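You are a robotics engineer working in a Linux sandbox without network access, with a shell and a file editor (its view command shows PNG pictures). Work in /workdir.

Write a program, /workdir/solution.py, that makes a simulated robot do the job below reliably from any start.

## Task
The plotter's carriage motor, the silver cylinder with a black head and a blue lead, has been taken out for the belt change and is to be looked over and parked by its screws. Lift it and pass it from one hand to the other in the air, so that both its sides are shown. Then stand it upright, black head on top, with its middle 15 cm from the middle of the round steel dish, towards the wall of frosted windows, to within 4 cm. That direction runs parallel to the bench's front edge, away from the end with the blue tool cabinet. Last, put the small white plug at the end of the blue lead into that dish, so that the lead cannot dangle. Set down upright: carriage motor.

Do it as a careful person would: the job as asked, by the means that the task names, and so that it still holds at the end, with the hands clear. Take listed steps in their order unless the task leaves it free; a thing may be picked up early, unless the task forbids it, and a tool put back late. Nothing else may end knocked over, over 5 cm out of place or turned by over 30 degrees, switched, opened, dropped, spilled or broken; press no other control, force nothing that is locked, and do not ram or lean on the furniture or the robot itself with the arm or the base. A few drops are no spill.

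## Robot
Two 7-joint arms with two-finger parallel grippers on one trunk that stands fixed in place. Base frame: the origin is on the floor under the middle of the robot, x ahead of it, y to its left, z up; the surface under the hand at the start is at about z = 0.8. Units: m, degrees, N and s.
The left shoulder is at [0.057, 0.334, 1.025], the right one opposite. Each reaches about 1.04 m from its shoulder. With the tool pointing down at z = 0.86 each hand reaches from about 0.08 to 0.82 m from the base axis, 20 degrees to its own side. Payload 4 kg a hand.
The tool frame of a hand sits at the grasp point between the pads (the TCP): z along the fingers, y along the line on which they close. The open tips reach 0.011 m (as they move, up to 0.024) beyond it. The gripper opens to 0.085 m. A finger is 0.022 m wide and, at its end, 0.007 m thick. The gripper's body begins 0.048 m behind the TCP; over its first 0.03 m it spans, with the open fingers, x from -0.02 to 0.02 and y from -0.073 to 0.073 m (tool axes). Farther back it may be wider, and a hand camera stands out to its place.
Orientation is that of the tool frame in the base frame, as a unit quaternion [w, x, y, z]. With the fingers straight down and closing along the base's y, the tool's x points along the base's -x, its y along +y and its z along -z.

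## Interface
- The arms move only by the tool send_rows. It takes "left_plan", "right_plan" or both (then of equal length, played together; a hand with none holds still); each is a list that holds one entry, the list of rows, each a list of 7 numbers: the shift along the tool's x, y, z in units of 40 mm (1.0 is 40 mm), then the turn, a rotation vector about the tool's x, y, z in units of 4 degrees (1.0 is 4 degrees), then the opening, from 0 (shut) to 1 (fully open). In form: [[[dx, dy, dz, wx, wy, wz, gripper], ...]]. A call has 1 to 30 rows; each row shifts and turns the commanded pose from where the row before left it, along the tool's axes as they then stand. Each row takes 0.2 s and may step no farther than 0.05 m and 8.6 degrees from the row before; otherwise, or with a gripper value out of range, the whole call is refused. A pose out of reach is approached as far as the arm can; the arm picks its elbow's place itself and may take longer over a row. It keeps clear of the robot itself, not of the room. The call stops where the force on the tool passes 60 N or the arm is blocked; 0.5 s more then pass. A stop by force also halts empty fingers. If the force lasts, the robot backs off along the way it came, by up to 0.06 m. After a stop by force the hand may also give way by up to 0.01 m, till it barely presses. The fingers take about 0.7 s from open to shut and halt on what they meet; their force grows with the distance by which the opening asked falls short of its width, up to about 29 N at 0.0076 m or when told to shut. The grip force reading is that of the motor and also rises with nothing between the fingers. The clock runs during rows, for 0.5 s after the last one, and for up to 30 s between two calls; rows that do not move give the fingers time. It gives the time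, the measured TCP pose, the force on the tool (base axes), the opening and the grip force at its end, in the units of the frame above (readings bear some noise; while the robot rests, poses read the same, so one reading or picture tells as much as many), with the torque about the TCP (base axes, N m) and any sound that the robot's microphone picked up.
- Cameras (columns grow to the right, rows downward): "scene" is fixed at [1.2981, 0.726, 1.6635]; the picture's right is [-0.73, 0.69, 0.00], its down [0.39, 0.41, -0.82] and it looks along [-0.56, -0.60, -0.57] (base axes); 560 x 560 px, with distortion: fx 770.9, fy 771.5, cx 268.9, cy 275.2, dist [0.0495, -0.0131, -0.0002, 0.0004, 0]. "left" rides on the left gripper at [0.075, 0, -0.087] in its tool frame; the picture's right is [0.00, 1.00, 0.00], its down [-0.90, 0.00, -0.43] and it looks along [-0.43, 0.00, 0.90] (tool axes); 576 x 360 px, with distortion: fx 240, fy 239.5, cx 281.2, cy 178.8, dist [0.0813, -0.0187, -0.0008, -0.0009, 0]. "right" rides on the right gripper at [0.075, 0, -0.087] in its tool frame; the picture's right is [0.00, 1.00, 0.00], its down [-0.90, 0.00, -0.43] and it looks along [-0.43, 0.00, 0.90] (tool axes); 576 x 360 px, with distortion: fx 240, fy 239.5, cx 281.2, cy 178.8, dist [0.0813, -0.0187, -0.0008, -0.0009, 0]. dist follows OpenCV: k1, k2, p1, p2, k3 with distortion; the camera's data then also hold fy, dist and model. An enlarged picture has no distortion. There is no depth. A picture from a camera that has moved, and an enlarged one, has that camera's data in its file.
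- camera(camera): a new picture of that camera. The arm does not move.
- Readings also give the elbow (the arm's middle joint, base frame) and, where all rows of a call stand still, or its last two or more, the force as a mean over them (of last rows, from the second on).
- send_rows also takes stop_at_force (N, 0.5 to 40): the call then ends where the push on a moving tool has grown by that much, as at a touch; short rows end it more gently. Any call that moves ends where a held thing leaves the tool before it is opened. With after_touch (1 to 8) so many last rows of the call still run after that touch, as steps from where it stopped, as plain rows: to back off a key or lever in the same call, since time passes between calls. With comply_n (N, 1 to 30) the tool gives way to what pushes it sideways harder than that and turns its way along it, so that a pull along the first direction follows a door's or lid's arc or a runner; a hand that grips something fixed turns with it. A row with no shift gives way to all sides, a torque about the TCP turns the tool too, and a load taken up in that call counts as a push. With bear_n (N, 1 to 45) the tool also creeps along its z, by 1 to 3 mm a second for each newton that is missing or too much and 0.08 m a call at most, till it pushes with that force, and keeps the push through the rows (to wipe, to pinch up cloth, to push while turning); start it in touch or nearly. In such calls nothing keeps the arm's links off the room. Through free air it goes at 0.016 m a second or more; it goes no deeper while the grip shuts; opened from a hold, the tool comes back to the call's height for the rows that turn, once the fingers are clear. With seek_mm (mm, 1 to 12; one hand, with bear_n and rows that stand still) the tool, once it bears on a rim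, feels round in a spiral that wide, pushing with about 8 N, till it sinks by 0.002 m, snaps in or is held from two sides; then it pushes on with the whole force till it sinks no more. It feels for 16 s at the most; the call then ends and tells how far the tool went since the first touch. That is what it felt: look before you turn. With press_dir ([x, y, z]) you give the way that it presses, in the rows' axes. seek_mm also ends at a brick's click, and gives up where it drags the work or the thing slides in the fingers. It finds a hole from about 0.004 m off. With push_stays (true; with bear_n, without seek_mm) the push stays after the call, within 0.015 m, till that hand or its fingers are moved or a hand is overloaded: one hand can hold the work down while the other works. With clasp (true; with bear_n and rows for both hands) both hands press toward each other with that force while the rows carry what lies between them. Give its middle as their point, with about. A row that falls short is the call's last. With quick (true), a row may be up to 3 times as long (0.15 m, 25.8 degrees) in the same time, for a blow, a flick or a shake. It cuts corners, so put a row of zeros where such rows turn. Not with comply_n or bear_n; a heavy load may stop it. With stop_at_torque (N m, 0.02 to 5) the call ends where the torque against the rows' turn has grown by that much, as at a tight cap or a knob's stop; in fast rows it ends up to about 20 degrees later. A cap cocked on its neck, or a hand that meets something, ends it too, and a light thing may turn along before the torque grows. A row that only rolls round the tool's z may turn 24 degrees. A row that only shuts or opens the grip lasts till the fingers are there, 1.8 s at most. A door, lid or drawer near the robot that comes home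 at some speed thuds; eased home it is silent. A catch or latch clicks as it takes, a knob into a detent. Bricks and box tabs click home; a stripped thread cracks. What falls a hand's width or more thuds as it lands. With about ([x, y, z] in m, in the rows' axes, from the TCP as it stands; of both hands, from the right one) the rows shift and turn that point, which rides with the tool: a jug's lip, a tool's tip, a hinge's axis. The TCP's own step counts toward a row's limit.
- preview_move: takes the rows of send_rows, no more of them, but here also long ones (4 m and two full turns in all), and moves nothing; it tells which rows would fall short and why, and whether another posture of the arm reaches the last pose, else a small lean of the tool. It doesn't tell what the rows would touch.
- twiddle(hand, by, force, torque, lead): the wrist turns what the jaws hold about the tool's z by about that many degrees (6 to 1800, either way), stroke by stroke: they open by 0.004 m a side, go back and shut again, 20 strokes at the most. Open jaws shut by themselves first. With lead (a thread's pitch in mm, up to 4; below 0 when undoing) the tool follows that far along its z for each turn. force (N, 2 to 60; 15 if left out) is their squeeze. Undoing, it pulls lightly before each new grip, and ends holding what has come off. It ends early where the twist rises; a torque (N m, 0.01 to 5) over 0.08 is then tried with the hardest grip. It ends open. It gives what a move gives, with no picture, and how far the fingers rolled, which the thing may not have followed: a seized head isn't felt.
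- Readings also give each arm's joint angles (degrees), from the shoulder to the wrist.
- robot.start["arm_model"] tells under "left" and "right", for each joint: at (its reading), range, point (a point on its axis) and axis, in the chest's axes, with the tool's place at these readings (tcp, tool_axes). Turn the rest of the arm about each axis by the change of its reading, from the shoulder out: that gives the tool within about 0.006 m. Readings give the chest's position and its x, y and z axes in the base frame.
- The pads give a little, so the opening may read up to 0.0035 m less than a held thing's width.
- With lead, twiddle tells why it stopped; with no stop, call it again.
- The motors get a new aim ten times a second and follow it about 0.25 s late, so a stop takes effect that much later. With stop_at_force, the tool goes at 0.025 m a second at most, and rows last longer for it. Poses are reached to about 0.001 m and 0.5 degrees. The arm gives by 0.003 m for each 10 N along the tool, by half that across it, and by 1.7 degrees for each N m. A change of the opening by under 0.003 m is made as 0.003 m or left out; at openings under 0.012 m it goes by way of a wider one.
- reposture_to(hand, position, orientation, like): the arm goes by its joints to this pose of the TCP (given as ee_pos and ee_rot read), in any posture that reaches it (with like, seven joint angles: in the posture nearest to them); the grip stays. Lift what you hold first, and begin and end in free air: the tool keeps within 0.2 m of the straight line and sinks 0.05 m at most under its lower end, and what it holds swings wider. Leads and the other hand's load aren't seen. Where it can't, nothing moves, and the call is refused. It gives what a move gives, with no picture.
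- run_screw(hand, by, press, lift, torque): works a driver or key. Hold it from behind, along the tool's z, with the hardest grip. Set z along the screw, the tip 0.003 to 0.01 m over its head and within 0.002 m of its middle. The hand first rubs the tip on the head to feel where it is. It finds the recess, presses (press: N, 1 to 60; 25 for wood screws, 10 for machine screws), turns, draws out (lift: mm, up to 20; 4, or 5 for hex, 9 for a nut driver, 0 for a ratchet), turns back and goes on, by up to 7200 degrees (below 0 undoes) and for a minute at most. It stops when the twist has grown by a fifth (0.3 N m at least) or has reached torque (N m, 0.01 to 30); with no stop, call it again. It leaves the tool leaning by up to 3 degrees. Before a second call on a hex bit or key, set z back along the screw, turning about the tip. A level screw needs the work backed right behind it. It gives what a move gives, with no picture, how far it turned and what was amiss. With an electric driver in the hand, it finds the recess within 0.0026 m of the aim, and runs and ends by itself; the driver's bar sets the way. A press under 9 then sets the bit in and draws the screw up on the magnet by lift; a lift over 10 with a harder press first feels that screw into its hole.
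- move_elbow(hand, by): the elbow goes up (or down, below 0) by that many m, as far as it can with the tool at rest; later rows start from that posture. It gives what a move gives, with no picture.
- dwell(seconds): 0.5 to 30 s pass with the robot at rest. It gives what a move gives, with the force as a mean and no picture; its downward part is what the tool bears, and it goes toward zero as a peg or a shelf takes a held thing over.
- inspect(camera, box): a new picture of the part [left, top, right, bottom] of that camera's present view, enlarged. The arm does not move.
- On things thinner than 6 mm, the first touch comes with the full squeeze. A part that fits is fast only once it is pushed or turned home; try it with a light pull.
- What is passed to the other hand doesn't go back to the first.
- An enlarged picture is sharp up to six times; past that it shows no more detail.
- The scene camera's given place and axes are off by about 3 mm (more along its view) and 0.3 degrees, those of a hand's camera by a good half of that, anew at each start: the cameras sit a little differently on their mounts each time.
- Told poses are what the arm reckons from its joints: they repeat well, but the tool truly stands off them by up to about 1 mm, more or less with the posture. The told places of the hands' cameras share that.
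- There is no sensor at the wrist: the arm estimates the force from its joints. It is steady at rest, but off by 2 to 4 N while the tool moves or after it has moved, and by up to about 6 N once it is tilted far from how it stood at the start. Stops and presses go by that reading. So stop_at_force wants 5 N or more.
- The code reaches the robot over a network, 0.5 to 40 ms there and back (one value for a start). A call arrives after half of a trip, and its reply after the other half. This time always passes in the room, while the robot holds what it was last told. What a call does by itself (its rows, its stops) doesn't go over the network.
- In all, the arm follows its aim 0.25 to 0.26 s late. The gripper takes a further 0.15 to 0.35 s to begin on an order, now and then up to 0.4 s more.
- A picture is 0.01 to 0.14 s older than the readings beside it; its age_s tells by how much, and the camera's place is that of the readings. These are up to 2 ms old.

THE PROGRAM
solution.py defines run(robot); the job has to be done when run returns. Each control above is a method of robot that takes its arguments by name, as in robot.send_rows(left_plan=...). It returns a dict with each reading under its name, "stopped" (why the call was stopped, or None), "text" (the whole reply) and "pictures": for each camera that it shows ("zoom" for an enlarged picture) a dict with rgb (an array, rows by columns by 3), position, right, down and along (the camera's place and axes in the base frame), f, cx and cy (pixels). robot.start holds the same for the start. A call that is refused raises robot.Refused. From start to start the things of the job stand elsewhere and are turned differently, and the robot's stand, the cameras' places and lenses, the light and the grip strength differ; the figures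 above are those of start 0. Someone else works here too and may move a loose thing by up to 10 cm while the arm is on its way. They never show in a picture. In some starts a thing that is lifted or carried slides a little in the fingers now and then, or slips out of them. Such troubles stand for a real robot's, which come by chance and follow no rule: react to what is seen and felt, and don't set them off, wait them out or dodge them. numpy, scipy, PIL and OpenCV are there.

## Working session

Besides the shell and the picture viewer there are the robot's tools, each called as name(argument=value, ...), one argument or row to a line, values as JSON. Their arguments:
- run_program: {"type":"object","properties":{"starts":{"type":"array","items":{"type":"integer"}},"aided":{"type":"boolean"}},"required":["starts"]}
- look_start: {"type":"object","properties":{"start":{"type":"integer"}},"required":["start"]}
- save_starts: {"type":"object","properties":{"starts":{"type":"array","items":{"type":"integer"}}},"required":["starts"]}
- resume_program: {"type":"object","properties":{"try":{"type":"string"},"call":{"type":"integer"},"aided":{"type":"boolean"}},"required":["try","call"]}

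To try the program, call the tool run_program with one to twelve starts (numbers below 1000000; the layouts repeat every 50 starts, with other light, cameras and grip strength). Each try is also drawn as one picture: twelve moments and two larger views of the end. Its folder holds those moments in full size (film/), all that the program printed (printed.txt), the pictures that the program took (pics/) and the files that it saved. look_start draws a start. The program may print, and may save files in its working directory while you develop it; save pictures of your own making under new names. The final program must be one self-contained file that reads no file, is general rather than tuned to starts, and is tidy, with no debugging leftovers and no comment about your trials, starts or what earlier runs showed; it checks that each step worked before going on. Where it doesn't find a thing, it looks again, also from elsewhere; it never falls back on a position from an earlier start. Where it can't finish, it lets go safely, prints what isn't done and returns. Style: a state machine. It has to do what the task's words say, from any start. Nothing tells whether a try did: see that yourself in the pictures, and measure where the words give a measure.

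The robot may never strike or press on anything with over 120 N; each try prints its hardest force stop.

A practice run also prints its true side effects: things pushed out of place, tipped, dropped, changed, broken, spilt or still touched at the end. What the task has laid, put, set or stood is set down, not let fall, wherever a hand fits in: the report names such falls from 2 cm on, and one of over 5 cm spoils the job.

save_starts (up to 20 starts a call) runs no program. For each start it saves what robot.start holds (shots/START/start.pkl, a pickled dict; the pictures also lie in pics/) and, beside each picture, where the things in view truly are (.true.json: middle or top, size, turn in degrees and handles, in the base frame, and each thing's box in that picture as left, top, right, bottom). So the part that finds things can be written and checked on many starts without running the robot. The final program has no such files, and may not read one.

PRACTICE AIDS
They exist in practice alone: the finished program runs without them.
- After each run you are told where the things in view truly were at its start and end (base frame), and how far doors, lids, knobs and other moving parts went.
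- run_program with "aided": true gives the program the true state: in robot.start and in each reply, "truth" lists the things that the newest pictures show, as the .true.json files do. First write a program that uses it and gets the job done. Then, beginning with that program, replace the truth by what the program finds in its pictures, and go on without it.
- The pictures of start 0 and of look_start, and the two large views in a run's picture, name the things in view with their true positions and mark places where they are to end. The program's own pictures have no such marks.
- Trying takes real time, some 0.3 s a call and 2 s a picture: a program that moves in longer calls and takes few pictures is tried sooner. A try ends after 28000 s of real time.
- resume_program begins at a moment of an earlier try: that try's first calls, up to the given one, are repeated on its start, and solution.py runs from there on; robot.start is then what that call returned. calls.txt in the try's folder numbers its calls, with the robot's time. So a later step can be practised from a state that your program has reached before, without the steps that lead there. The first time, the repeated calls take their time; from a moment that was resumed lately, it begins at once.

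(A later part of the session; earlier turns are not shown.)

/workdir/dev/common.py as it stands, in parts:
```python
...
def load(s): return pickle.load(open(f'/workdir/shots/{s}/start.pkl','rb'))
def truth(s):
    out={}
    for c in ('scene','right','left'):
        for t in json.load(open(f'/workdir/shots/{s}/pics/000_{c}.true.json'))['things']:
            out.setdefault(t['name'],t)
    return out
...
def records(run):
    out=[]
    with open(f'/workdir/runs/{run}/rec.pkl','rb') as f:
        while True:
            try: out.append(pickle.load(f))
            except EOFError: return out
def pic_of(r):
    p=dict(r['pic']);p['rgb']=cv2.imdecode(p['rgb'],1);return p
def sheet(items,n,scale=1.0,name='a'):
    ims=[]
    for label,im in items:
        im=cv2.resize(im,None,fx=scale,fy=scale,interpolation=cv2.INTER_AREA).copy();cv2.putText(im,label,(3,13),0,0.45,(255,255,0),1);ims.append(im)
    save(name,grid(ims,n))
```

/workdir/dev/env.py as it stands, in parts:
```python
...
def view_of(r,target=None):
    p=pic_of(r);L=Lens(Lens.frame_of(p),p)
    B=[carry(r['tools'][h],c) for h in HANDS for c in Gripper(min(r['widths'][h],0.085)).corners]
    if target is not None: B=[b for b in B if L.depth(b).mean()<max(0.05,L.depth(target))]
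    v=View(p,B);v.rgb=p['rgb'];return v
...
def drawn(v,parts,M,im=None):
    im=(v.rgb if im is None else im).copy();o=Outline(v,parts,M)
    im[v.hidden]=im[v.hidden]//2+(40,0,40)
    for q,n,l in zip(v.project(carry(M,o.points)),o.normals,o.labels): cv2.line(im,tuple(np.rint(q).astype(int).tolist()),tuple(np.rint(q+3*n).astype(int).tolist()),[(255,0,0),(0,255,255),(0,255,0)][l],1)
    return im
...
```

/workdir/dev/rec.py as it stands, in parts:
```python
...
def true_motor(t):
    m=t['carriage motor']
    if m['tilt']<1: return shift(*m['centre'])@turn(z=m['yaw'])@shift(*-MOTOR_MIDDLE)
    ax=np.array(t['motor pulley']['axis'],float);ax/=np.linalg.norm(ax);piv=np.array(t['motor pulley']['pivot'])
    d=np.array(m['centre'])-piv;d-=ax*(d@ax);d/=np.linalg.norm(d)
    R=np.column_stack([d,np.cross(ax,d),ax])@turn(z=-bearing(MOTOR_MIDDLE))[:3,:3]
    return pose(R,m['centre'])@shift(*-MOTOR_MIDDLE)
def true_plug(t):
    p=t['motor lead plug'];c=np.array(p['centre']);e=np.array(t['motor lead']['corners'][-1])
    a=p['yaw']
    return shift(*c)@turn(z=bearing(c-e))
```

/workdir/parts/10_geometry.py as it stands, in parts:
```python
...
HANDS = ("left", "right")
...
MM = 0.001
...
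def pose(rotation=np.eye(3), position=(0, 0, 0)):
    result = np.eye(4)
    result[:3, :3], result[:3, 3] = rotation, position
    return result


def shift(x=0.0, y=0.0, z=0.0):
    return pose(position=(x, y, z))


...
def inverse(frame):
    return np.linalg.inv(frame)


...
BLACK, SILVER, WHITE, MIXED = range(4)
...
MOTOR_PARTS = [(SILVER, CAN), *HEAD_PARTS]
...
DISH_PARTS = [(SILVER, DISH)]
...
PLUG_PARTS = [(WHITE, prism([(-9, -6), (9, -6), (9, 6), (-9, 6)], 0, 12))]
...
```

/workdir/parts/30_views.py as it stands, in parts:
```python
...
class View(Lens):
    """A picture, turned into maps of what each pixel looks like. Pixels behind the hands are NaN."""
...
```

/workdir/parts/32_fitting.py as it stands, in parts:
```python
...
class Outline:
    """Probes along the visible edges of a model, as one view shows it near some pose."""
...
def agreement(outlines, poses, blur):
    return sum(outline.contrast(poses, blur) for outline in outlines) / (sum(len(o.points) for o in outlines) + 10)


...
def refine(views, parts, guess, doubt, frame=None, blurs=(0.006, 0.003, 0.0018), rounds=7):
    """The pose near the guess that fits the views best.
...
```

```bash
cd /workdir && cat parts/40_planning.py
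```

```text
# ------------------------------------------------------------------------------------- planning

Grip = namedtuple("Grip", "hold way shape width room")
Grip.__doc__ = "A tool pose on a thing, the offsets that lead in to it, and the room left to the thing."
Pick = namedtuple("Pick", "cost hand grip joints")
Meeting = namedtuple("Meeting", "cost motor grip joints")
Stand = namedtuple("Stand", "cost motor")

STRAIGHT_WAY = [shift(z=-back) for back in (0.10, 0.07, 0.045, 0.02, 0.0)]
FLAT_WAY = [shift(up, 0, -back) for up, back in ((0.11, 0.18), (0.05, 0.13), (0.005, 0.08), (0, 0.04), (0, 0))]
STEEP_WAY = [shift(up, 0, -back) for up, back in ((0.11, 0.16), (0.06, 0.11), (0.03, 0.07), (0.008, 0.035), (0, 0))]
CAN_STYLES = ((0.044, 12, 0.012), (0.036, 18, 0.008), (0.032, 27, 0.006))
HEAD_AZIMUTH = 62
CARRY_HEIGHT = 0.10
RESTING_PLUG = 0.188 * heading(228)


def crowding(room):
    """The cost of passing something with this much room."""
    return np.inf if room < 0.004 else 2 * max(0.0, 1 - room / 0.012) ** 2


def motor_grip(hold, way, shape, width):
    room = min(OPEN_HAND.clearance([hold @ step for step in subdivide(way, 2)], MOTOR_SKIN),
               shape.clearance([hold], HEAD_SKIN) if shape is CAN_HAND else 1.0)
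    return Grip(hold, way, shape, width, room)


def can_grips():
    """Grips on the can from the side, with the camera towards the head."""
    grips = [motor_grip(shift(z=height) @ aim(azimuth, pitch) @ shift(z=-depth), way, CAN_HAND, CAN_WIDTH)
             for height, pitch, depth in CAN_STYLES for azimuth in range(0, 360, 10)
             for way in (STEEP_WAY, FLAT_WAY)]
    return [grip for grip in grips if np.isfinite(crowding(grip.room))]


def head_grips():
    """Grips on the head from above, across the two sides that its bracket leaves free."""
    return [motor_grip(shift(z=0.097) @ aim(HEAD_AZIMUTH, pitch, camera_up), STRAIGHT_WAY, HEAD_HAND, HEAD_WIDTH)
            for camera_up in (False, True) for pitch in (90, 78, 102)]


def room_between(giving, taking):
    """The room between the hands while one comes in to the head and the other leaves the can."""
    return min(OPEN_HAND.clearance([taking @ step for step in STRAIGHT_WAY], carry(giving, CAN_HAND.skin)),
               OPEN_HAND.clearance([giving @ step for step in STRAIGHT_WAY], carry(taking, HEAD_HAND.skin)))


def standing_at(spot, turned):
    """The upright pose that has the spot midway between the motor's shaft and its middle."""
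    return shift(spot[0], spot[1], BENCH_Z) @ turn(z=turned) @ shift(*-MOTOR_MIDDLE[:2] / 2)


def raised(frame, height=CARRY_HEIGHT):
    return shift(z=height) @ frame


def cheapest(options):
    return min((option for option in options if option and np.isfinite(option.cost)),
               key=lambda option: option.cost, default=None)


class Planner:
    """Chooses hands, grips and places, by reach and by the room they leave."""

    def __init__(self, chains):
        self.chains, self.can_grips, self.head_grips = chains, can_grips(), head_grips()

    def picks(self, hands, grips, thing, bench, shape=OPEN_HAND):
        """The ways to take hold of a thing at this pose and lift it, cheapest first."""
        paths = [[thing @ grip.hold @ step for step in grip.way] for grip in grips]
        options = []
        for hand in hands:
            chain = self.chains[hand]
            joints, strain = chain.solve([path[-1] for path in paths])
            trips = [[raised(path[-1], 0.06), *path[::-1]] for path in paths]
            strain = np.maximum(strain, chain.follow(trips, joints))
            for grip, path, posture, cost in zip(grips, paths, joints, strain):
                if np.isfinite(cost):
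                    cost += crowding(grip.room) + bench.hindrance(shape, subdivide(path, 2))
                    options.append(Pick(cost + self.awkwardness(hand, path[-1]), hand, grip, posture))
        return sorted((option for option in options if np.isfinite(option.cost)), key=lambda option: option.cost)

    def awkwardness(self, hand, tool):
        """A mild cost for fingers that do not point away from the shoulder."""
        outward = heading(bearing(tool[:3, 3] - self.chains[hand].shoulder))
        return 0.6 * (np.linalg.norm(tool[:2, 2]) - tool[:3, 2] @ outward)

    def stand(self, hand, grip, hold, tool, joints, spot, bench, liking):
        """The best way to stand the held motor at the spot. liking gives the cost of each yaw."""
        motors = [standing_at(spot, turned) for turned in range(0, 360, 15)]
        paths = [[*subdivide([tool, raised(motor @ hold, 0.06)], 4)[1:], motor @ hold, motor @ hold @ grip.way[-3]]
                 for motor in motors]
        strains = self.chains[hand].follow(paths, np.tile(joints, (len(paths), 1)))
        return cheapest(Stand(strain + liking(yaw(motor)) + bench.hindrance(OPEN_HAND, path[-2:]), motor)
                        for motor, path, strain in zip(motors, paths, strains) if np.isfinite(strain))

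    def meeting(self, giver, hold, tool, joints, spot, bench, liking):
        """The best place to pass the motor on, given that the taker has to stand it at the spot."""
        taker = OTHER[giver]
        towards = heading(bearing(self.chains[taker].shoulder[:2] - spot) + 90)
        places = [(tilt, raised(shift(spot[0] + ahead, spot[1] + 0.03, BENCH_Z)) @ turn(*tilt * towards) @ turn(z=turned))
                  for ahead, tilt in ((0.05, 0), (0, 0), (0.03, 12), (0, 22)) for turned in range(0, 360, 15)]
        places = [(tilt, motor) for tilt, motor in places if apart(tool, motor @ hold)[1] < 130]
        paths = [subdivide([tool, motor @ hold], 3)[1:] + [motor @ hold @ STRAIGHT_WAY[0]] for _, motor in places]
        strains = self.chains[giver].follow(paths, np.tile(joints, (len(paths), 1)))
        grips = [(crowding(room_between(hold, grip.hold)) + crowding(grip.room), grip) for grip in self.head_grips]
        offers = [(strain + tilt / 60 + apart(tool, motor @ hold)[1] / 200 + self.awkwardness(giver, motor @ hold) + cost,
                   motor, grip)
                  for (tilt, motor), strain in zip(places, strains) for cost, grip in grips if np.isfinite(strain + cost)]
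        if not offers:
            return None
        joints, strains = self.chains[taker].solve([motor @ grip.hold @ grip.way[0] for _, motor, grip in offers])
        options = sorted((Meeting(cost + strain, motor, grip, posture)
                          for (cost, motor, grip), posture, strain in zip(offers, joints, strains)),
                         key=lambda option: option.cost)
        finished = []
        for grip in self.head_grips:
            for option in [option for option in options if option.grip is grip and np.isfinite(option.cost)][:2]:
                stand = self.stand(taker, grip, grip.hold, option.motor @ grip.hold, option.joints, spot, bench, liking)
                finished.append(stand and option._replace(cost=option.cost + stand.cost))
        return cheapest(finished)

    def pick_to_pass(self, motor, spot, bench, liking):
        """The best pick from which the motor can be passed on, with that meeting."""
        plans = []
        for hand in HANDS:
            picks = [pick._replace(cost=pick.cost + self.partner_cost(pick.grip))
                     for pick in self.picks([hand], self.can_grips, motor, bench)[:24]]
            for pick in sorted(picks, key=lambda pick: pick.cost)[:3]:
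                hold = pick.grip.hold
                meeting = np.isfinite(pick.cost) and self.meeting(hand, hold, raised(motor @ hold), pick.joints, spot, bench, liking)
                if meeting:
                    plans.append(pick._replace(cost=pick.cost + meeting.cost))
                    break
        return cheapest(plans)

    def partner_cost(self, grip):
        return min(crowding(room_between(grip.hold, other.hold)) for other in self.head_grips)
```

```bash
cd /workdir && cat dev/exp3.py dev/rec.py dev/env.py dev/common.py
```

```text
class View(Lens):
    def __init__(s,p,hands): Lens.__init__(s,Lens.frame_of(p),p)
CL=[((.015,.28),(.065,.095,.032)),((.195,.28),(.12,.17,.06)),((.175,-.19),(.025,.125,.014)),((-.025,-.312),(.02,.125,.015)),((.315,.11),(.06,.06,.18)),((.29,0.02),(.08,.08,.06)),((.28,-.17),(.08,.11,.05))]
class TB:
    def __init__(s,b,dish,motor=None): s.b=b;s.dish=dish;s.pts=DISH_SKIN+[*dish,0.8];s.floor=0
    def hindrance(s,shape,tools):
        P=np.concatenate([carry(T,shape.skin) for T in tools]);H=np.zeros(len(P))-s.floor
        for c,z in CL:
            m=(np.abs(P[:,:2]-s.b[:2]-c)<np.array(z[:2])/2+0.012).all(1);H[m]=np.maximum(H[m],z[2]*1.5+0.005)
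        return crowding(min((P[:,2]-0.8-H).min(),shape.clearance(tools,s.pts)))
PARK={h:shift(0.45,SIDE[h]*0.40,1.16)@aim(-SIDE[h]*45,42) for h in HANDS}
OVER={h:shift(0.62,SIDE[h]*0.19,1.14)@aim(-SIDE[h]*22,66) for h in HANDS}
def plug_grips():
    out=[]
    for pitch in (90,75,60,48):
        p=np.radians(pitch);low=tip_reach(PLUG_WIDTH)*np.sin(p)+0.011*np.cos(p)
        for az in (0,180):
            for up in (True,False):
                hold=shift(z=low-0.006+0.002)@aim(az,pitch,up)
                hold=shift(*(-heading(az)*(low-0.006)/np.tan(p)*0.8))@hold
                out.append(Grip(hold,STRAIGHT_WAY,PLUG_HAND,PLUG_WIDTH,0.012-(90-pitch)*5e-5))
    return out
HIGH=True
def run(robot):
    rig=Rig(robot);rec=Recorder(rig);eyes=Eyes(rig);pl=Planner(rig.chains);say=rec.say
    def fm(M): return '%s y%d t%d'%(np.round(M[:3,3]*1000).astype(int),yaw(M),lean(M))
    def state(hand=None):
        t=rec.truth;M=true_motor(t);s='M '+fm(M)+' P %s D %s'%(t['motor lead plug']['centre'],t['steel parts dish']['centre'][:2])
        if hand: s+=' w %.4f Fz %.1f'%(rig.width(hand),rig.force(hand)[2])
        say(s);return M
    def travel(hand,goal,joints=None):
        ch=rig.chains[hand];T=rig.tool(hand)
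        if T[2,3]<1.07: rig.move(hand,shift(z=1.08-T[2,3])@T)
        q=ch.solve([goal])[0][0] if joints is None else ch.track(goal[None],joints[None],20)[0][0]
        if not rig.reposture(hand,goal,q): say('REPOSTURE FAILED',hand);rig.move(hand,goal)
    def survey(tag):
        for name,poses in (('park',PARK),('over',OVER)):
            rec.tag=tag+'_'+name;rig.move_both(poses)
            for h in HANDS: eyes.wide(h)
        rec.tag=tag+'_scene';eyes.wide('scene');t=rec.truth
        for nm,r,k in (('carriage motor',0.11,'motor'),('steel parts dish',0.09,'dish'),('motor lead plug',0.07,'plug')):
            rec.tag=tag+'_'+k;eyes.close_ups(np.array(t[nm]['centre']),r)
        rig.move_both(PARK);return state()
    for h in HANDS: travel(h,PARK[h])
    M=survey('s1');t=rec.truth;dish=np.array(t['steel parts dish']['centre'][:2]);spot=dish+(0,0.15)
    B=TB(np.array(t['service bench']['top']),dish);lk=lambda y:(wrap(y-100)/70)**2
    p=pl.pick_to_pass(M,spot,B,lk);a=p.hand;b=OTHER[a];g=p.grip
    say('pick',a,round(bearing(-g.hold[:3,2])%360),round(lean(g.hold)-90))
    for tries in range(3):
        first=M@g.hold@g.way[0];travel(a,shift(z=max(0,1.08-first[2,3]))@first,p.joints)
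        for i,step in enumerate(g.way):
            rec.tag='in%d'%i;rig.move(a,M@g.hold@step,0.1)
            eyes.close_up(a,carry(M,[0,0,0.07]),0.11) or eyes.wide(a)
            if i in(2,4): eyes.close_up(b,carry(M,[0,0,0.1]),0.11)
            M2=state()
            if apart(M,M2)[0]>0.008 or apart(M,M2)[1]>8: break
        else: break
        say('MOVED');print('MOVED at',i,apart(M,M2))
        for step in g.way[:i][::-1]: rig.move(a,M@g.hold@step,0.1)
        travel(a,PARK[a]);M=M2;p=pl.pick_to_pass(M,spot,B,lk);a=p.hand;b=OTHER[a];g=p.grip
    rec.tag='shut';rig.grip(a,0);eyes.wide(a);M=state(a);hold=inverse(M)@rig.tool(a)
    def lost(h):
        if rig.width(h)>0.03: return False
        rec.tag='lost';print('LOST',h,'t',rig.readings['t'],np.round(rig.tool(h)[:3,3],3));rig.call('dwell',seconds=1);eyes.wide(h);eyes.wide('scene');print(fm(state(h)))
        rig.grip(h,0.085)
        for k in HANDS: travel(k,PARK[k])
        survey('lost');return True
    rec.tag='lift';rig.move(a,raised(rig.tool(a)),0.08)
    if lost(a): return
    me=pl.meeting(a,hold,rig.tool(a),rig.joints(a),spot,B,lk)
    if HIGH:
        ex=carry(turn(z=yaw(me.motor)),LEAD_EXIT)*2;P0=spot+(0.17,-0.03)-ex[:2]
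        hang=shift(P0[0],P0[1],0.8)@turn(z=yaw(me.motor))
        for k,W in enumerate((raised(rig.tool(a),0.22),raised(hang@hold,0.33),raised(hang@hold,0.24))):
            rec.tag='hang%d'%k;rig.move(a,W,0.1)
            if lost(a): return
            eyes.wide(a);M=state(a);say('slid',fm(inverse(rig.tool(a)@inverse(hold))@M))
    rig.move(a,me.motor@hold,0.1)
    if lost(a): return
    rec.tag='held';eyes.wide(a);eyes.close_up(b,carry(me.motor,[0,0,0.07]),0.11);M=state(a)
    say('slid',fm(inverse(rig.tool(a)@inverse(hold))@M))
    h=me.grip;travel(b,M@h.hold@h.way[0],me.joints)
    if lost(a): return
    for i in (0,2,4):
        rec.tag='take%d'%i;rig.move(b,M@h.hold@h.way[i],0.06);eyes.close_up(b,carry(M,[0,0,0.1]),0.09) or eyes.wide(b);M=state(b);say('off',np.round(apart(rig.tool(b),M@h.hold@h.way[i]),4))
    rec.tag='both';rig.grip(b,0);eyes.wide('scene');state(b);say('forces',rig.force(a),rig.force(b))
    rig.grip(a,0.05,0.05,0.05,0.06,0.07,0.085);rec.tag='given';rig.move(a,rig.tool(a)@shift(z=-0.12),0.08)
    if lost(b): return
    eyes.wide(a);M=state(b);hold=inverse(M)@rig.tool(b);say('inhand',fm(inverse(rig.tool(b)@inverse(h.hold))@M))
    travel(a,PARK[a]);st=pl.stand(b,h,hold,rig.tool(b),rig.joints(b),spot,B,lk)
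    rig.move(b,raised(st.motor@hold,0.06),0.1)
    if lost(b): return
    rec.tag='hover';eyes.close_up(a,carry(st.motor,[0,0,0.07]),0.17);eyes.wide(b);M=state(b);hold=inverse(M)@rig.tool(b)
    rig.move(b,raised(st.motor@hold,0.015),0.06)
    if lost(b): return
    rec.tag='down';rig.move(b,raised(st.motor@hold,-0.012),0.025,stop_at_force=5);eyes.wide(b);state(b)
    rig.grip(b,0.061,0.061,0.061,0.067,0.075,0.085);rig.move(b,rig.tool(b)@shift(z=-0.06),0.08);travel(b,PARK[b])
    M=survey('s2');t=rec.truth;P=true_plug(t);print(a[0],'plug-goal',fm(shift(*-spot)@P));say('lead',t['motor lead']['corners'],t['motor lead plug'])
    B.pts=np.concatenate([B.pts,carry(M,MOTOR_SKIN)]);B.floor=0.012
    ps=pl.picks(HANDS,plug_grips(),P,B,PLUG_HAND)
    if not ps: print('NO PLUG GRIP');return
    p=min(ps,key=lambda q:q.cost+(q.hand!=b)*0.5);c=p.hand;g=p.grip;say('plug pick',c,round(180-lean(g.hold)),round(p.cost,2))
    first=P@g.hold@g.way[0];travel(c,shift(z=max(0,1.08-first[2,3]))@first,p.joints);rig.grip(c,PLUG_OPENING)
    for i in (0,2,4):
        rec.tag='plug%d'%i;rig.move(c,P@g.hold@g.way[i],0.1);eyes.close_up(c,P[:3,3],0.05) or eyes.wide(c);P2=true_plug(rec.truth)
        if apart(P,P2)[0]>0.005: print('PLUG MOVED',i,apart(P,P2))
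    rec.tag='plugshut';rig.grip(c,0);eyes.wide(c);state(c);rig.move(c,raised(rig.tool(c),0.06),0.08);state(c)
    opts=[]
    for ty in range(0,360,15):
        Q=shift(dish[0],dish[1],0.8+0.018)@turn(z=ty);T=Q@g.hold
        path=subdivide([rig.tool(c),raised(T,0.045)],4)+[T]
        cost=rig.chains[c].follow([path],rig.joints(c)[None])[0]+B.hindrance(PLUG_HAND,path)+(wrap(ty-bearing(dish-M[:2,3]))/60)**2
        opts.append(Stand(cost,Q))
    o=cheapest(opts)
    if o is None: print('NO LAY');return
    T=o.motor@g.hold;rig.move(c,raised(T,0.045),0.08);rec.tag='plugover';eyes.wide(c);state(c)
    rig.move(c,T,0.025,stop_at_force=6);rec.tag='plugdown';eyes.wide(c);state(c);rig.grip(c,0.02,0.02,0.026);rig.move(c,raised(T,0.05),0.06);rec.tag='plugleft';eyes.wide(c);state(c)
    rig.grip(c,0.085);travel(c,PARK[c]);M=survey('s3');print('end',fm(M),'plug-dish',np.round(np.array(rec.truth['motor lead plug']['centre'])-[*dish,0.8],3),'t',rig.readings['t'])

import pickle as _pickle
class Recorder:
    """dev: wraps rig.call, keeps pictures with truth"""
    def __init__(s,rig):
        s.rig=rig;s.inner=rig.call;rig.call=s.call;s.tag='start';s.truth={};s.f=open('rec.pkl','wb');s.log=open('log.txt','w');s.last={}
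        s.take(rig.readings)
    def take(s,r):
        if 'truth' in r: s.last={x['name']:x for x in r['truth']};s.truth.update(s.last)
        for cam,p in (r.get('pictures') or {}).items():
            q=dict(p);q['rgb']=cv2.imencode('.png',p['rgb'])[1]
            _pickle.dump(dict(tag=s.tag,cam=cam,pic=q,t=s.rig.readings['t'],tools={h:s.rig.tool(h) for h in HANDS},widths={h:s.rig.width(h) for h in HANDS},truth=dict(s.truth),fresh=list(s.last)),s.f);s.f.flush()
    def call(s,control,**a):
        r=s.inner(control,**a)
        if control in('camera','inspect'): s.take(r)
        if r.get('stopped'): s.say('STOPPED',control,r['stopped'][:150])
        return r
    def say(s,*a): print('%.1f'%s.rig.readings['t'],s.tag,*a,file=s.log,flush=True)
_MARKS={'left mount screw':(-20.0,-8.0,108),'right mount screw':(18.5,7.5,108),'rear mount screw':(-11,30.5,108)}
def true_motor(t):
    m=t['carriage motor']
    if m['tilt']<1: return shift(*m['centre'])@turn(z=m['yaw'])@shift(*-MOTOR_MIDDLE)
    ax=np.array(t['motor pulley']['axis'],float);ax/=np.linalg.norm(ax);piv=np.array(t['motor pulley']['pivot'])
    d=np.array(m['centre'])-piv;d-=ax*(d@ax);d/=np.linalg.norm(d)
    R=np.column_stack([d,np.cross(ax,d),ax])@turn(z=-bearing(MOTOR_MIDDLE))[:3,:3]
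    return pose(R,m['centre'])@shift(*-MOTOR_MIDDLE)
def true_plug(t):
    p=t['motor lead plug'];c=np.array(p['centre']);e=np.array(t['motor lead']['corners'][-1])
    a=p['yaw']
    return shift(*c)@turn(z=bearing(c-e))
import sys,time,glob;sys.path.insert(0,'/workdir/dev')
from common import *
for _f in sorted(glob.glob('/workdir/parts/*.py')): exec(compile(open(_f).read(),_f,'exec'))
exec(open('/workdir/dev/rec.py').read())
def view_of(r,target=None):
    p=pic_of(r);L=Lens(Lens.frame_of(p),p)
    B=[carry(r['tools'][h],c) for h in HANDS for c in Gripper(min(r['widths'][h],0.085)).corners]
    if target is not None: B=[b for b in B if L.depth(b).mean()<max(0.05,L.depth(target))]
    v=View(p,B);v.rgb=p['rgb'];return v
def sel(R,tag,cam=None): return [r for r in R if r['tag']==tag and cam in(None,r['cam'])]
def drawn(v,parts,M,im=None):
    im=(v.rgb if im is None else im).copy();o=Outline(v,parts,M)
    im[v.hidden]=im[v.hidden]//2+(40,0,40)
    for q,n,l in zip(v.project(carry(M,o.points)),o.normals,o.labels): cv2.line(im,tuple(np.rint(q).astype(int).tolist()),tuple(np.rint(q+3*n).astype(int).tolist()),[(255,0,0),(0,255,255),(0,255,0)][l],1)
    return im
def err(M,T,at=(0,0,0.097)):
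    d=(carry(M,at)-carry(T,at))*1000;r=rotation_between(T,M);return np.r_[d,np.hypot(r[0],r[1]),r[2]]
np.set_printoptions(precision=1,suppress=True,linewidth=200)
import pickle, json, numpy as np, cv2, glob, os
def load(s): return pickle.load(open(f'/workdir/shots/{s}/start.pkl','rb'))
def truth(s):
    out={}
    for c in ('scene','right','left'):
        for t in json.load(open(f'/workdir/shots/{s}/pics/000_{c}.true.json'))['things']:
            out.setdefault(t['name'],t)
    return out
def save(name,rgb): cv2.imwrite(f'/workdir/view/{name}.png',np.ascontiguousarray(rgb[...,::-1]))
def grid(ims,n):
    h=max(i.shape[0] for i in ims);w=max(i.shape[1] for i in ims)
    rows=(len(ims)+n-1)//n
    g=np.zeros((rows*h,n*w,3),np.uint8)
    for k,i in enumerate(ims):
        g[k//n*h:k//n*h+i.shape[0],k%n*w:k%n*w+i.shape[1]]=i
    return g
def records(run):
    out=[]
    with open(f'/workdir/runs/{run}/rec.pkl','rb') as f:
        while True:
            try: out.append(pickle.load(f))
            except EOFError: return out
def pic_of(r):
    p=dict(r['pic']);p['rgb']=cv2.imdecode(p['rgb'],1);return p
def sheet(items,n,scale=1.0,name='a'):
    ims=[]
    for label,im in items:
        im=cv2.resize(im,None,fx=scale,fy=scale,interpolation=cv2.INTER_AREA).copy();cv2.putText(im,label,(3,13),0,0.45,(255,255,0),1);ims.append(im)
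    save(name,grid(ims,n))
```

View /workdir/start0/pics/000_scene.png

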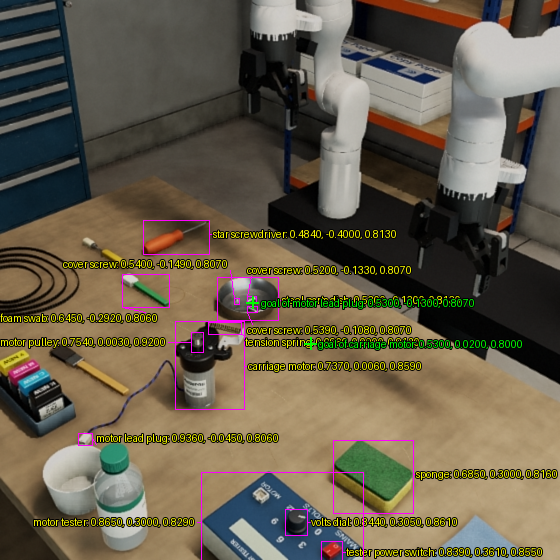

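```bash
cd /workdir && cat > dev/t1.py <<'E'
from env import *
R=records('009_start3')
print([ (r['tag'],r['cam']) for r in R])
items=[(r['tag']+' '+r['cam'],pic_of(r)['rgb']) for r in R if r['tag'] in('start','s1_park','s1_over','s1_motor','s1_dish','s1_plug') and r['cam']!='scene']
sheet(items,3,0.9)
E
cd dev && python t1.py; cat ../start0/pics/000_scene.json | head -40; python - <<'E'
from common import *
t=truth(3)
for k,v in t.items(): print(k,{a:b for a,b in v.items() if a not in('name','box')})
E
```

```text
[('start', 'scene'), ('start', 'right'), ('start', 'left'), ('s1_park', 'left'), ('s1_park', 'right'), ('s1_over', 'left'), ('s1_over', 'right'), ('s1_scene', 'scene'), ('s1_motor', 'zoom'), ('s1_dish', 'zoom'), ('s1_dish', 'zoom'), ('s1_plug', 'zoom'), ('in0', 'zoom'), ('in1', 'zoom'), ('in2', 'zoom'), ('in2', 'zoom'), ('in3', 'zoom'), ('in4', 'zoom'), ('in4', 'zoom'), ('shut', 'right'), ('hang0', 'right'), ('hang1', 'right'), ('hang2', 'right'), ('held', 'right'), ('take0', 'zoom'), ('take2', 'zoom'), ('take4', 'zoom'), ('both', 'scene'), ('given', 'right'), ('hover', 'zoom'), ('hover', 'left'), ('down', 'left'), ('s2_park', 'left'), ('s2_park', 'right'), ('s2_over', 'left'), ('s2_over', 'right'), ('s2_scene', 'scene'), ('s2_motor', 'zoom'), ('s2_motor', 'zoom'), ('s2_dish', 'zoom'), ('s2_dish', 'zoom'), ('s2_plug', 'zoom'), ('s2_plug', 'zoom'), ('plug0', 'zoom'), ('plug2', 'zoom'), ('plug4', 'zoom'), ('plugshut', 'left')]
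{"position": [1.2981, 0.726, 1.6635], "right": [-0.7272, 0.6865, 0.0], "down": [0.3905, 0.4137, -0.8224], "along": [-0.5646, -0.598, -0.5689], "f": 770.9, "cx": 268.9, "cy": 275.2, "fy": 771.5, "dist": [0.0495, -0.0131, -0.0002, 0.0004, 0], "model": "radial", "age_s": 0.08}carriage motor {'centre': [0.861, 0.057, 0.859], 'size': [0.088, 0.085, 0.118], 'yaw': 49.0, 'tilt': 0, 'foot_top_z': [0.8, 0.917]}
service bench {'top': [0.77, 0.07, 0.8], 'size': [1.36, 0.64], 'yaw': -90.0}
motor lead plug {'centre': [0.888, -0.147, 0.806], 'size': [0.012, 0.012, 0.018], 'yaw': -132.0, 'tilt': 90, 'foot_top_z': [0.8, 0.812]}
steel parts dish {'centre': [0.63, -0.08, 0.813], 'size': [0.112, 0.109, 0.027], 'yaw': -90.0, 'tilt': 0, 'foot_top_z': [0.8, 0.827]}
cover screw {'centre': [0.62, -0.083, 0.807], 'size': [0.009, 0.009, 0.017], 'yaw': -135.0, 'tilt': 80, 'foot_top_z': [0.8, 0.814]}
star screwdriver {'centre': [0.584, -0.35, 0.813], 'size': [0.027, 0.027, 0.168], 'yaw': -90.0, 'tilt': 90, 'foot_top_z': [0.8, 0.827]}
```

View /workdir/view/a.png

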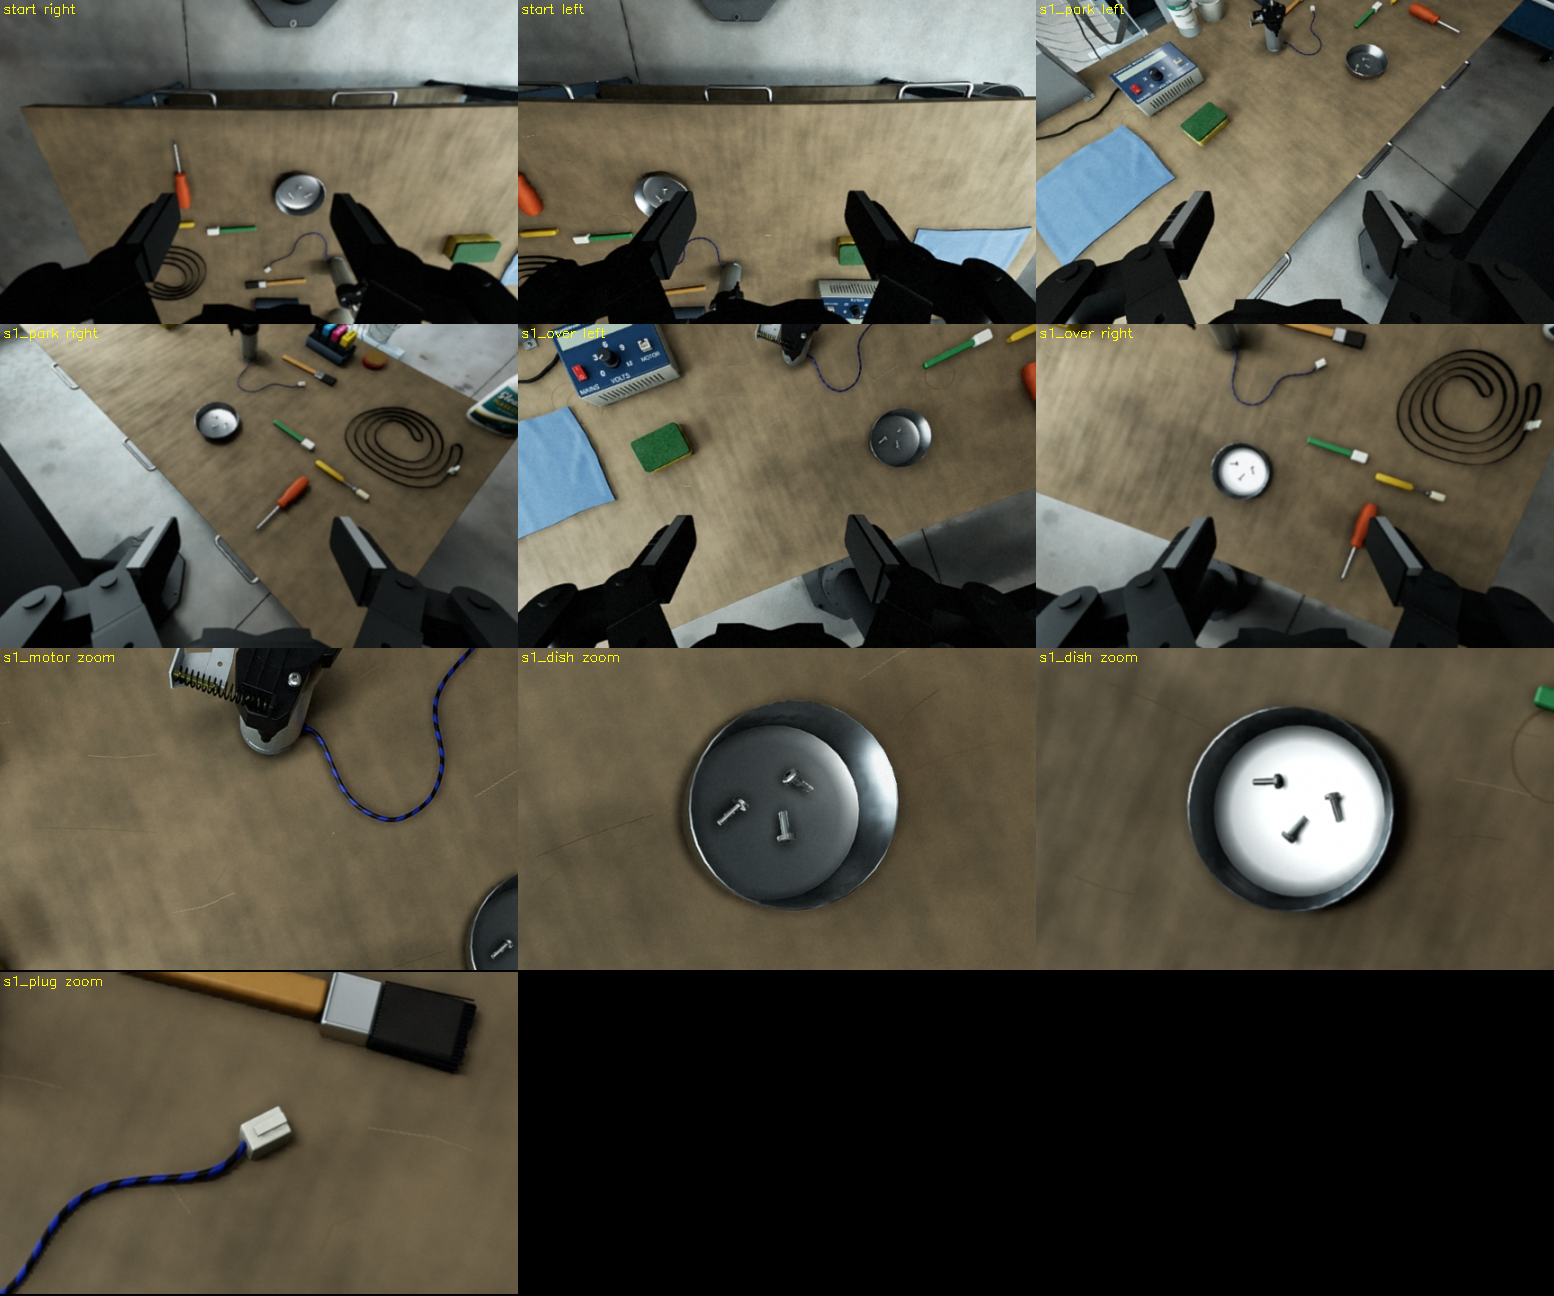

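```bash
cd /workdir/dev && cat > c2.py <<'E'
from env import *
def box(x,y,z): return np.array(list(itertools.product(x,y,z)),float)*MM
def pads(xh=11,y0=42.6,y1=49.6,z0=-26,z1=11):
    P=[]
    for s in(1,-1):
        P.append((BLACK,box((-xh,xh),(s*y0,s*y1),(z0,z1))))
    for s in(1,-1):
        P.append((MIXED,box((-15,15),(s*46,s*75),(-45,-6))))
        P.append((MIXED,box((-15,15),(s*38,s*60),(-45,-22))))
    return P
def tool_of(S,h): return pose(Rotation.from_quat(np.roll(S[h+'_ee_rot'],-1)).as_matrix(),S[h+'_ee_pos'])
def calib(p,T):
    v=View(p,[]);f=refine([v],pads(),T,(.002,.002,.002,0,0,0),blurs=(.002,.001,.0005));v.rgb=p['rgb']
    return f,v
if __name__=='__main__':
    E=[];items=[]
    for s in range(20):
        S=load(s)
        for h in HANDS:
            T=tool_of(S,h);f,v=calib(S['pictures'][h],T);d=(inverse(T)@f.pose)[:3,3]*1000;E.append(np.r_[d,f.score*10])
            if s<4: items.append(('%d %s'%(s,h),cv2.resize(drawn(v,pads(),f.pose)[190:320,120:450],None,fx=2,fy=2)))
    E=np.array(E);print(E.mean(0),E.std(0),E.min(0),E.max(0));sheet(items,2)
E
time python c2.py
```

```text
[-0.3 -0.2 -2.   4. ] [1.4 1.4 2.3 0.6] [-2.7 -3.6 -6.8  2.9] [2.5 2.7 4.2 4.9]
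real	0m1.736s
user	0m1.831s
sys	0m0.108s
```

View /workdir/view/a.png

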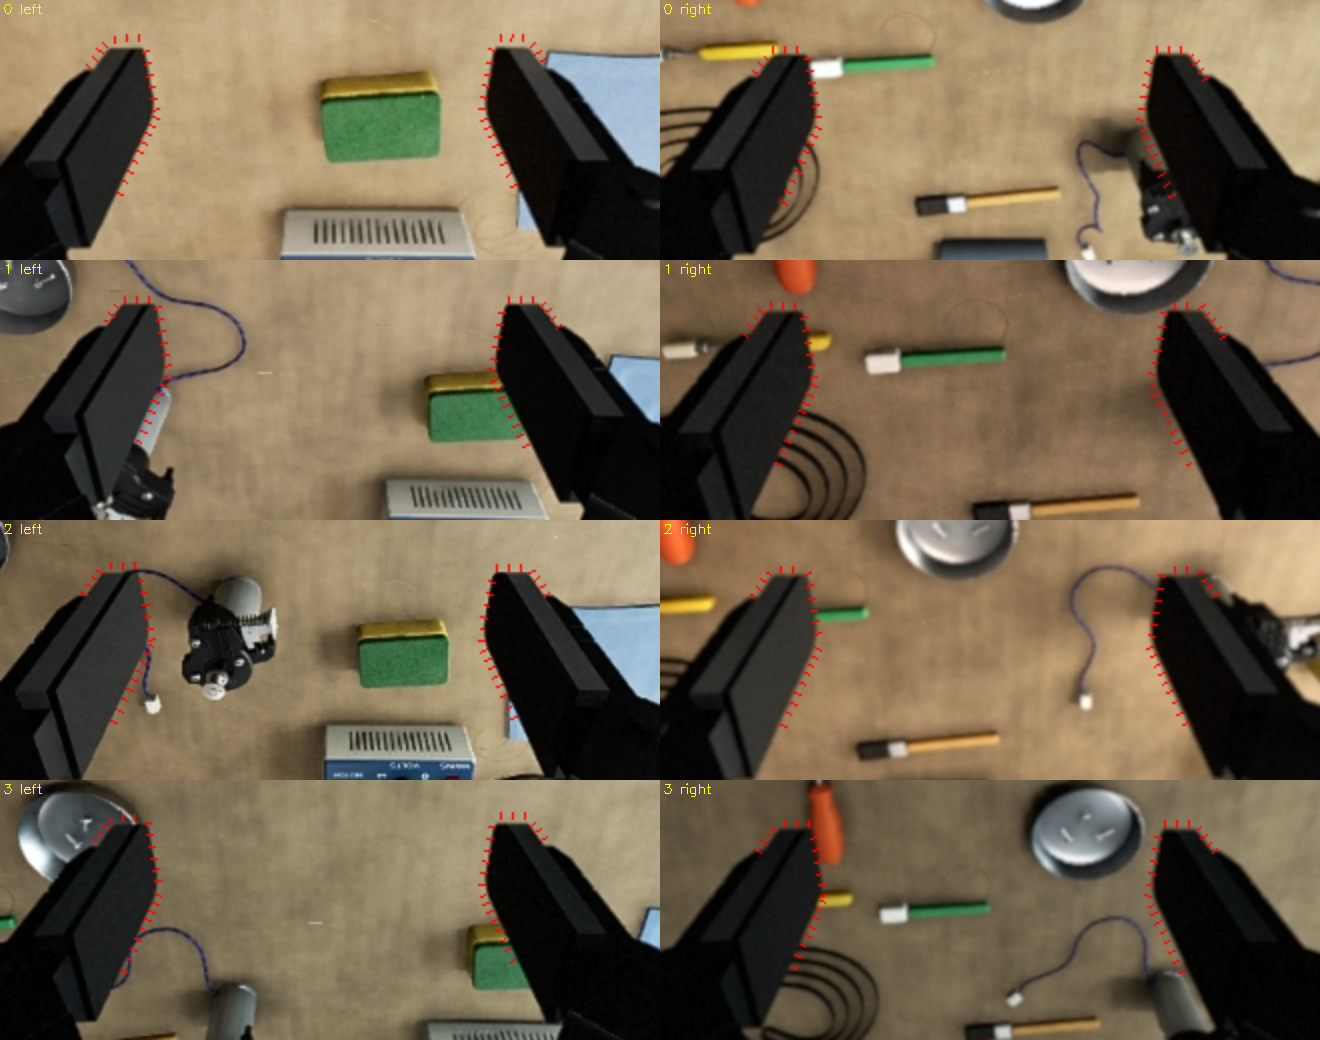

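```bash
cd /workdir/dev && cat > c3.py <<'E'
from c2 import *
def pads2(q):
    xh,y0,y1,z1,cx,cy=q;P=[]
    for s in(1,-1):
        P.append((BLACK,np.r_[box((-xh,xh),(s*(y0+cy),s*y1),(-26,z1)),box((-xh+cx,xh-cx),(s*y0,s*y0),(-26,z1-cx))]))
    for s in(1,-1):
        P.append((MIXED,box((-15,15),(s*46,s*75),(-45,-6))))
        P.append((MIXED,box((-15,15),(s*38,s*60),(-45,-22))))
    return P
D=[]
for s in range(40):
    S=load(s)
    for h in HANDS: D.append((View(S['pictures'][h],[]),tool_of(S,h)))
def fitall(q,D): return [refine([v],pads2(q),T,(.003,.003,.003,0,0,0),blurs=(.003,.0015,.001,.001)) for v,T in D]
q=np.array([11,42.6,49.6,11,1,1.])
for it in range(3):
    F=fitall(q,D);E=np.array([(inverse(T)@f.pose)[:3,3]*1000 for f,(v,T) in zip(F,D)])
    print(q,np.mean([f.score for f in F]).round(3),E.mean(0),E.std(0))
    def sc(q): return -np.mean([agreement([Outline(v,pads2(q),f.pose@shift(*E.mean(0)*MM*-0))],f.pose[None],.001)[0] for f,(v,T) in list(zip(F,D))[:24]])
    q=optimize.minimize(sc,q,method='Nelder-Mead',options=dict(maxfev=150,initial_simplex=np.vstack([q,q+np.eye(6)*0.7]))).x
np.set_printoptions(precision=2);print(q)
items=[('',cv2.resize(drawn(type('V',(View,),{})  and (setattr(v,'rgb',load(k//2)['pictures'][HANDS[k%2]]['rgb']) or v),pads2(q),f.pose)[200:300,170:400],None,fx=3,fy=3)) for k,(f,(v,T)) in enumerate(list(zip(fitall(q,D[:6]),D))[:6])]
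sheet(items,2)
E
time python c3.py
```

```text
[11.  42.6 49.6 11.   1.   1. ] 0.62 [-1.1 -0.2 -1. ] [1.3 1.2 2.3]
[10.  42.4 50.7 11.6  0.9  1.4] 0.649 [-1.1 -0.3 -1. ] [1.4 1.2 2.4]
[ 9.9 42.5 50.7 11.7  0.8  1.7] 0.65 [-1.1 -0.3 -1. ] [1.4 1.2 2.3]
[ 9.85 42.53 50.71 11.79  0.77  1.83]
real	0m15.725s
user	0m14.649s
sys	0m1.239s
```

View /workdir/view/a.png

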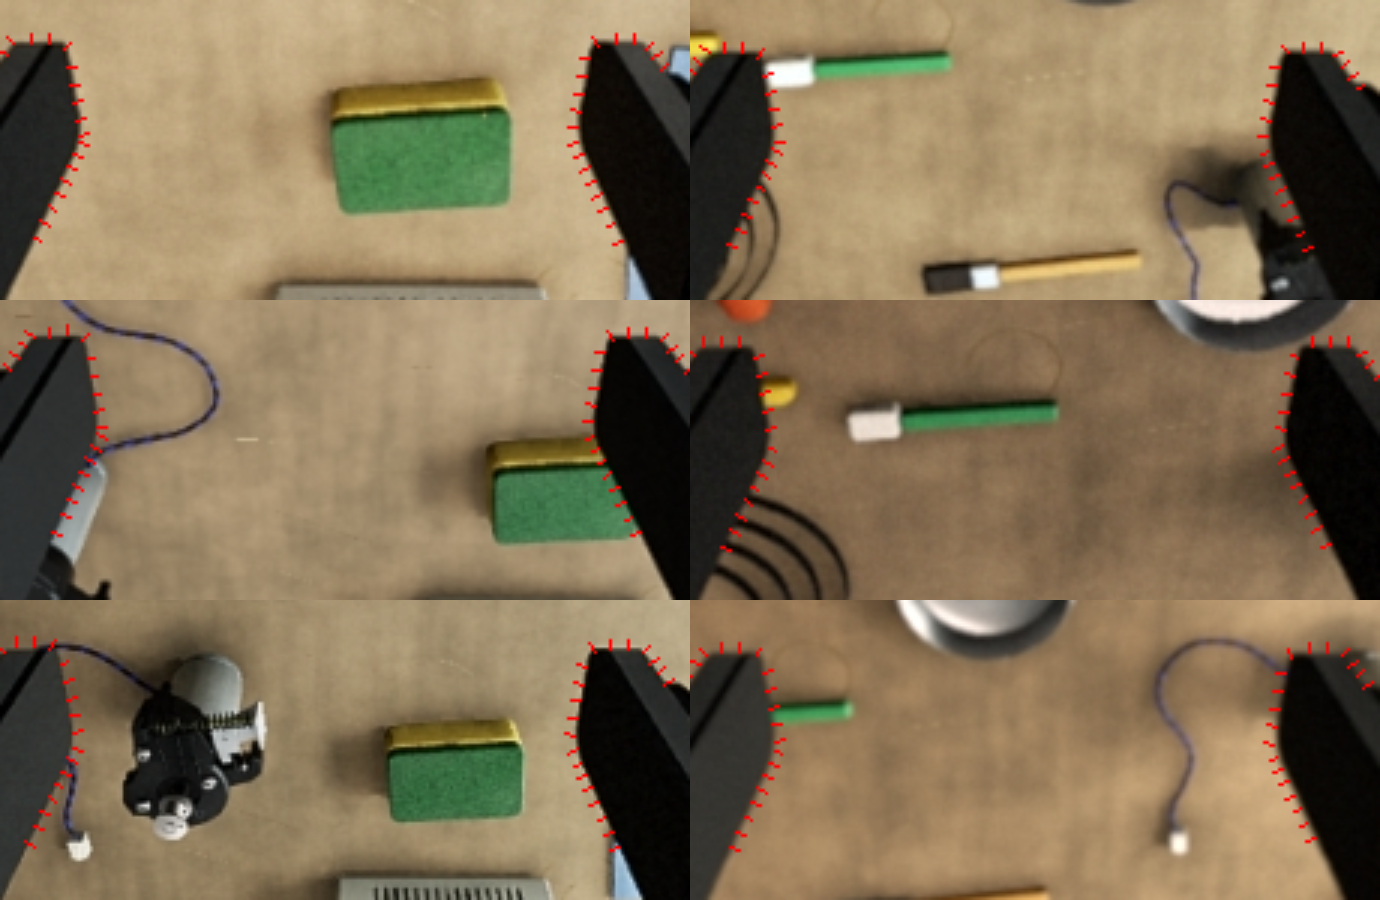

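```bash
cd /workdir/dev && cat > c4.py <<'E'
from c2 import *
def pads3(x0=-11.6,x1=9.4,y0=43.3,y1=50.5,z1=10.4):
    P=[(BLACK,box((x0,x1),(s*y0,s*y1),(-26,z1))) for s in(1,-1)]
    for s in(1,-1):
        P.append((MIXED,box((-15,15),(s*46,s*75),(-45,-6))))
        P.append((MIXED,box((-15,15),(s*38,s*60),(-45,-22))))
    return P
def cal(p,T): return (inverse(T)@refine([View(p,[])],pads3(),T,(.003,.003,.003,0,0,0),blurs=(.003,.0015,.001,.001)).pose)[:3,3]
E=np.array([cal(load(s)['pictures'][h],tool_of(load(s),h)) for s in range(40) for h in HANDS])*1000;print(E.mean(0),E.std(0));mean=E.mean(0)*MM
A={k:[] for k in 'ab'}
for s in (1,2,3,5,6,7,9,10,11,15):
    R=records('009_start%d'%s);d={h:cal(pic_of(sel(R,'start',h)[0]),R[0]['tools'][h])-mean for h in HANDS}
    for r in R:
        if r['tag'] in('s1_motor','s2_motor','in0','in1','in2','take0'):
            M=true_motor(r['truth']);v=view_of(r,M[:3,3]+(0,0,.06))
            h=min(HANDS,key=lambda h:np.linalg.norm(r['tools'][h][:3,3]-v.frame[:3,3]))
            if r['tag'][0]=='t': continue
            for k in 'ab':
                if k=='b': v.frame[:3,3]-=r['tools'][h][:3,:3]@d[h]
                f=refine([v],MOTOR_PARTS,M,(.005,.005,0,0,0,5));A[k].append(np.r_[err(f.pose,M),f.score*10])
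for k in A: a=np.array(A[k]);print(k,len(a),np.sqrt((a**2).mean(0)),np.percentile(np.hypot(a[:,0],a[:,1]),[50,90,100]))
E
time python c4.py
```

```text
[-0.6 -0.3  0.6] [1.4 1.2 2.3]
a 76 [2.2 3.1 0.1 0.  1.3 6.5] [2.9 6.2 8.3]
b 76 [2.1 2.6 0.1 0.  1.2 6.6] [2.7 5.6 6.9]
real	0m12.996s
user	0m12.588s
sys	0m0.601s
```

```bash
cd /workdir/dev && cat >> c4.py <<'E'
rows=[]
for s in (1,2,3,5,6,7,9,10,11,15):
    R=records('009_start%d'%s);d={h:cal(pic_of(sel(R,'start',h)[0]),R[0]['tools'][h])-mean for h in HANDS}
    out=[]
    for r in R:
        if r['tag'] in('s1_dish','s1_plug','plug0','plug2','in0','in1','in2'):
            t=r['truth'];tag=r['tag']
            if tag=='s1_dish': M=shift(*t['steel parts dish']['centre'][:2],0.8);P=DISH_PARTS;db=(.004,.004,0,0,0,0)
            elif 'plug' in tag: M=true_plug(t);M[2,3]=0.8;P=PLUG_PARTS;db=(.003,.003,0,0,0,10)
            else: M=true_motor(t);P=MOTOR_PARTS;db=(.005,.005,0,0,0,5)
            v=view_of(r,M[:3,3]+(0,0,.02))
            h=min(HANDS,key=lambda h:np.linalg.norm(r['tools'][h][:3,3]-v.frame[:3,3]))
            e=[]
            for k in 'ab':
                if k=='b': v.frame[:3,3]-=r['tools'][h][:3,:3]@d[h]
                f=refine([v],P,M,db);dd=(f.pose-M)[:3,3]*1000;u=v.frame[:3,0];w=np.cross([0,0,1],u);e+=[dd@u,dd@w]
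            rows.append((tag,e+list(dd@M[:3,:2])+[np.linalg.norm(v.frame[:3,3]-M[:3,3])*100]))
for tag in sorted(set(t for t,_ in rows)):
    a=np.array([e for t,e in rows if t==tag]);print(tag,len(a),'mean',a.mean(0),'sd',a.std(0))
E
time python c4.py | tail -7
```

```text
[-0.6 -0.3  0.6] [1.4 1.2 2.3]
a 76 [2.2 3.1 0.1 0.  1.3 6.5] [2.9 6.2 8.3]
b 76 [2.1 2.6 0.1 0.  1.2 6.6] [2.7 5.6 6.9]Traceback (most recent call last):
  File "/workdir/dev/c4.py", line 30, in <module>
    elif 'plug' in tag: M=true_plug(t);M[2,3]=0.8;P=PLUG_PARTS;db=(.003,.003,0,0,0,10)
                          ~~~~~~~~~^^^
  File "<string>", line 28, in true_plug
KeyError: 'motor lead'

real	0m21.758s
user	0m21.339s
sys	0m0.680s
```

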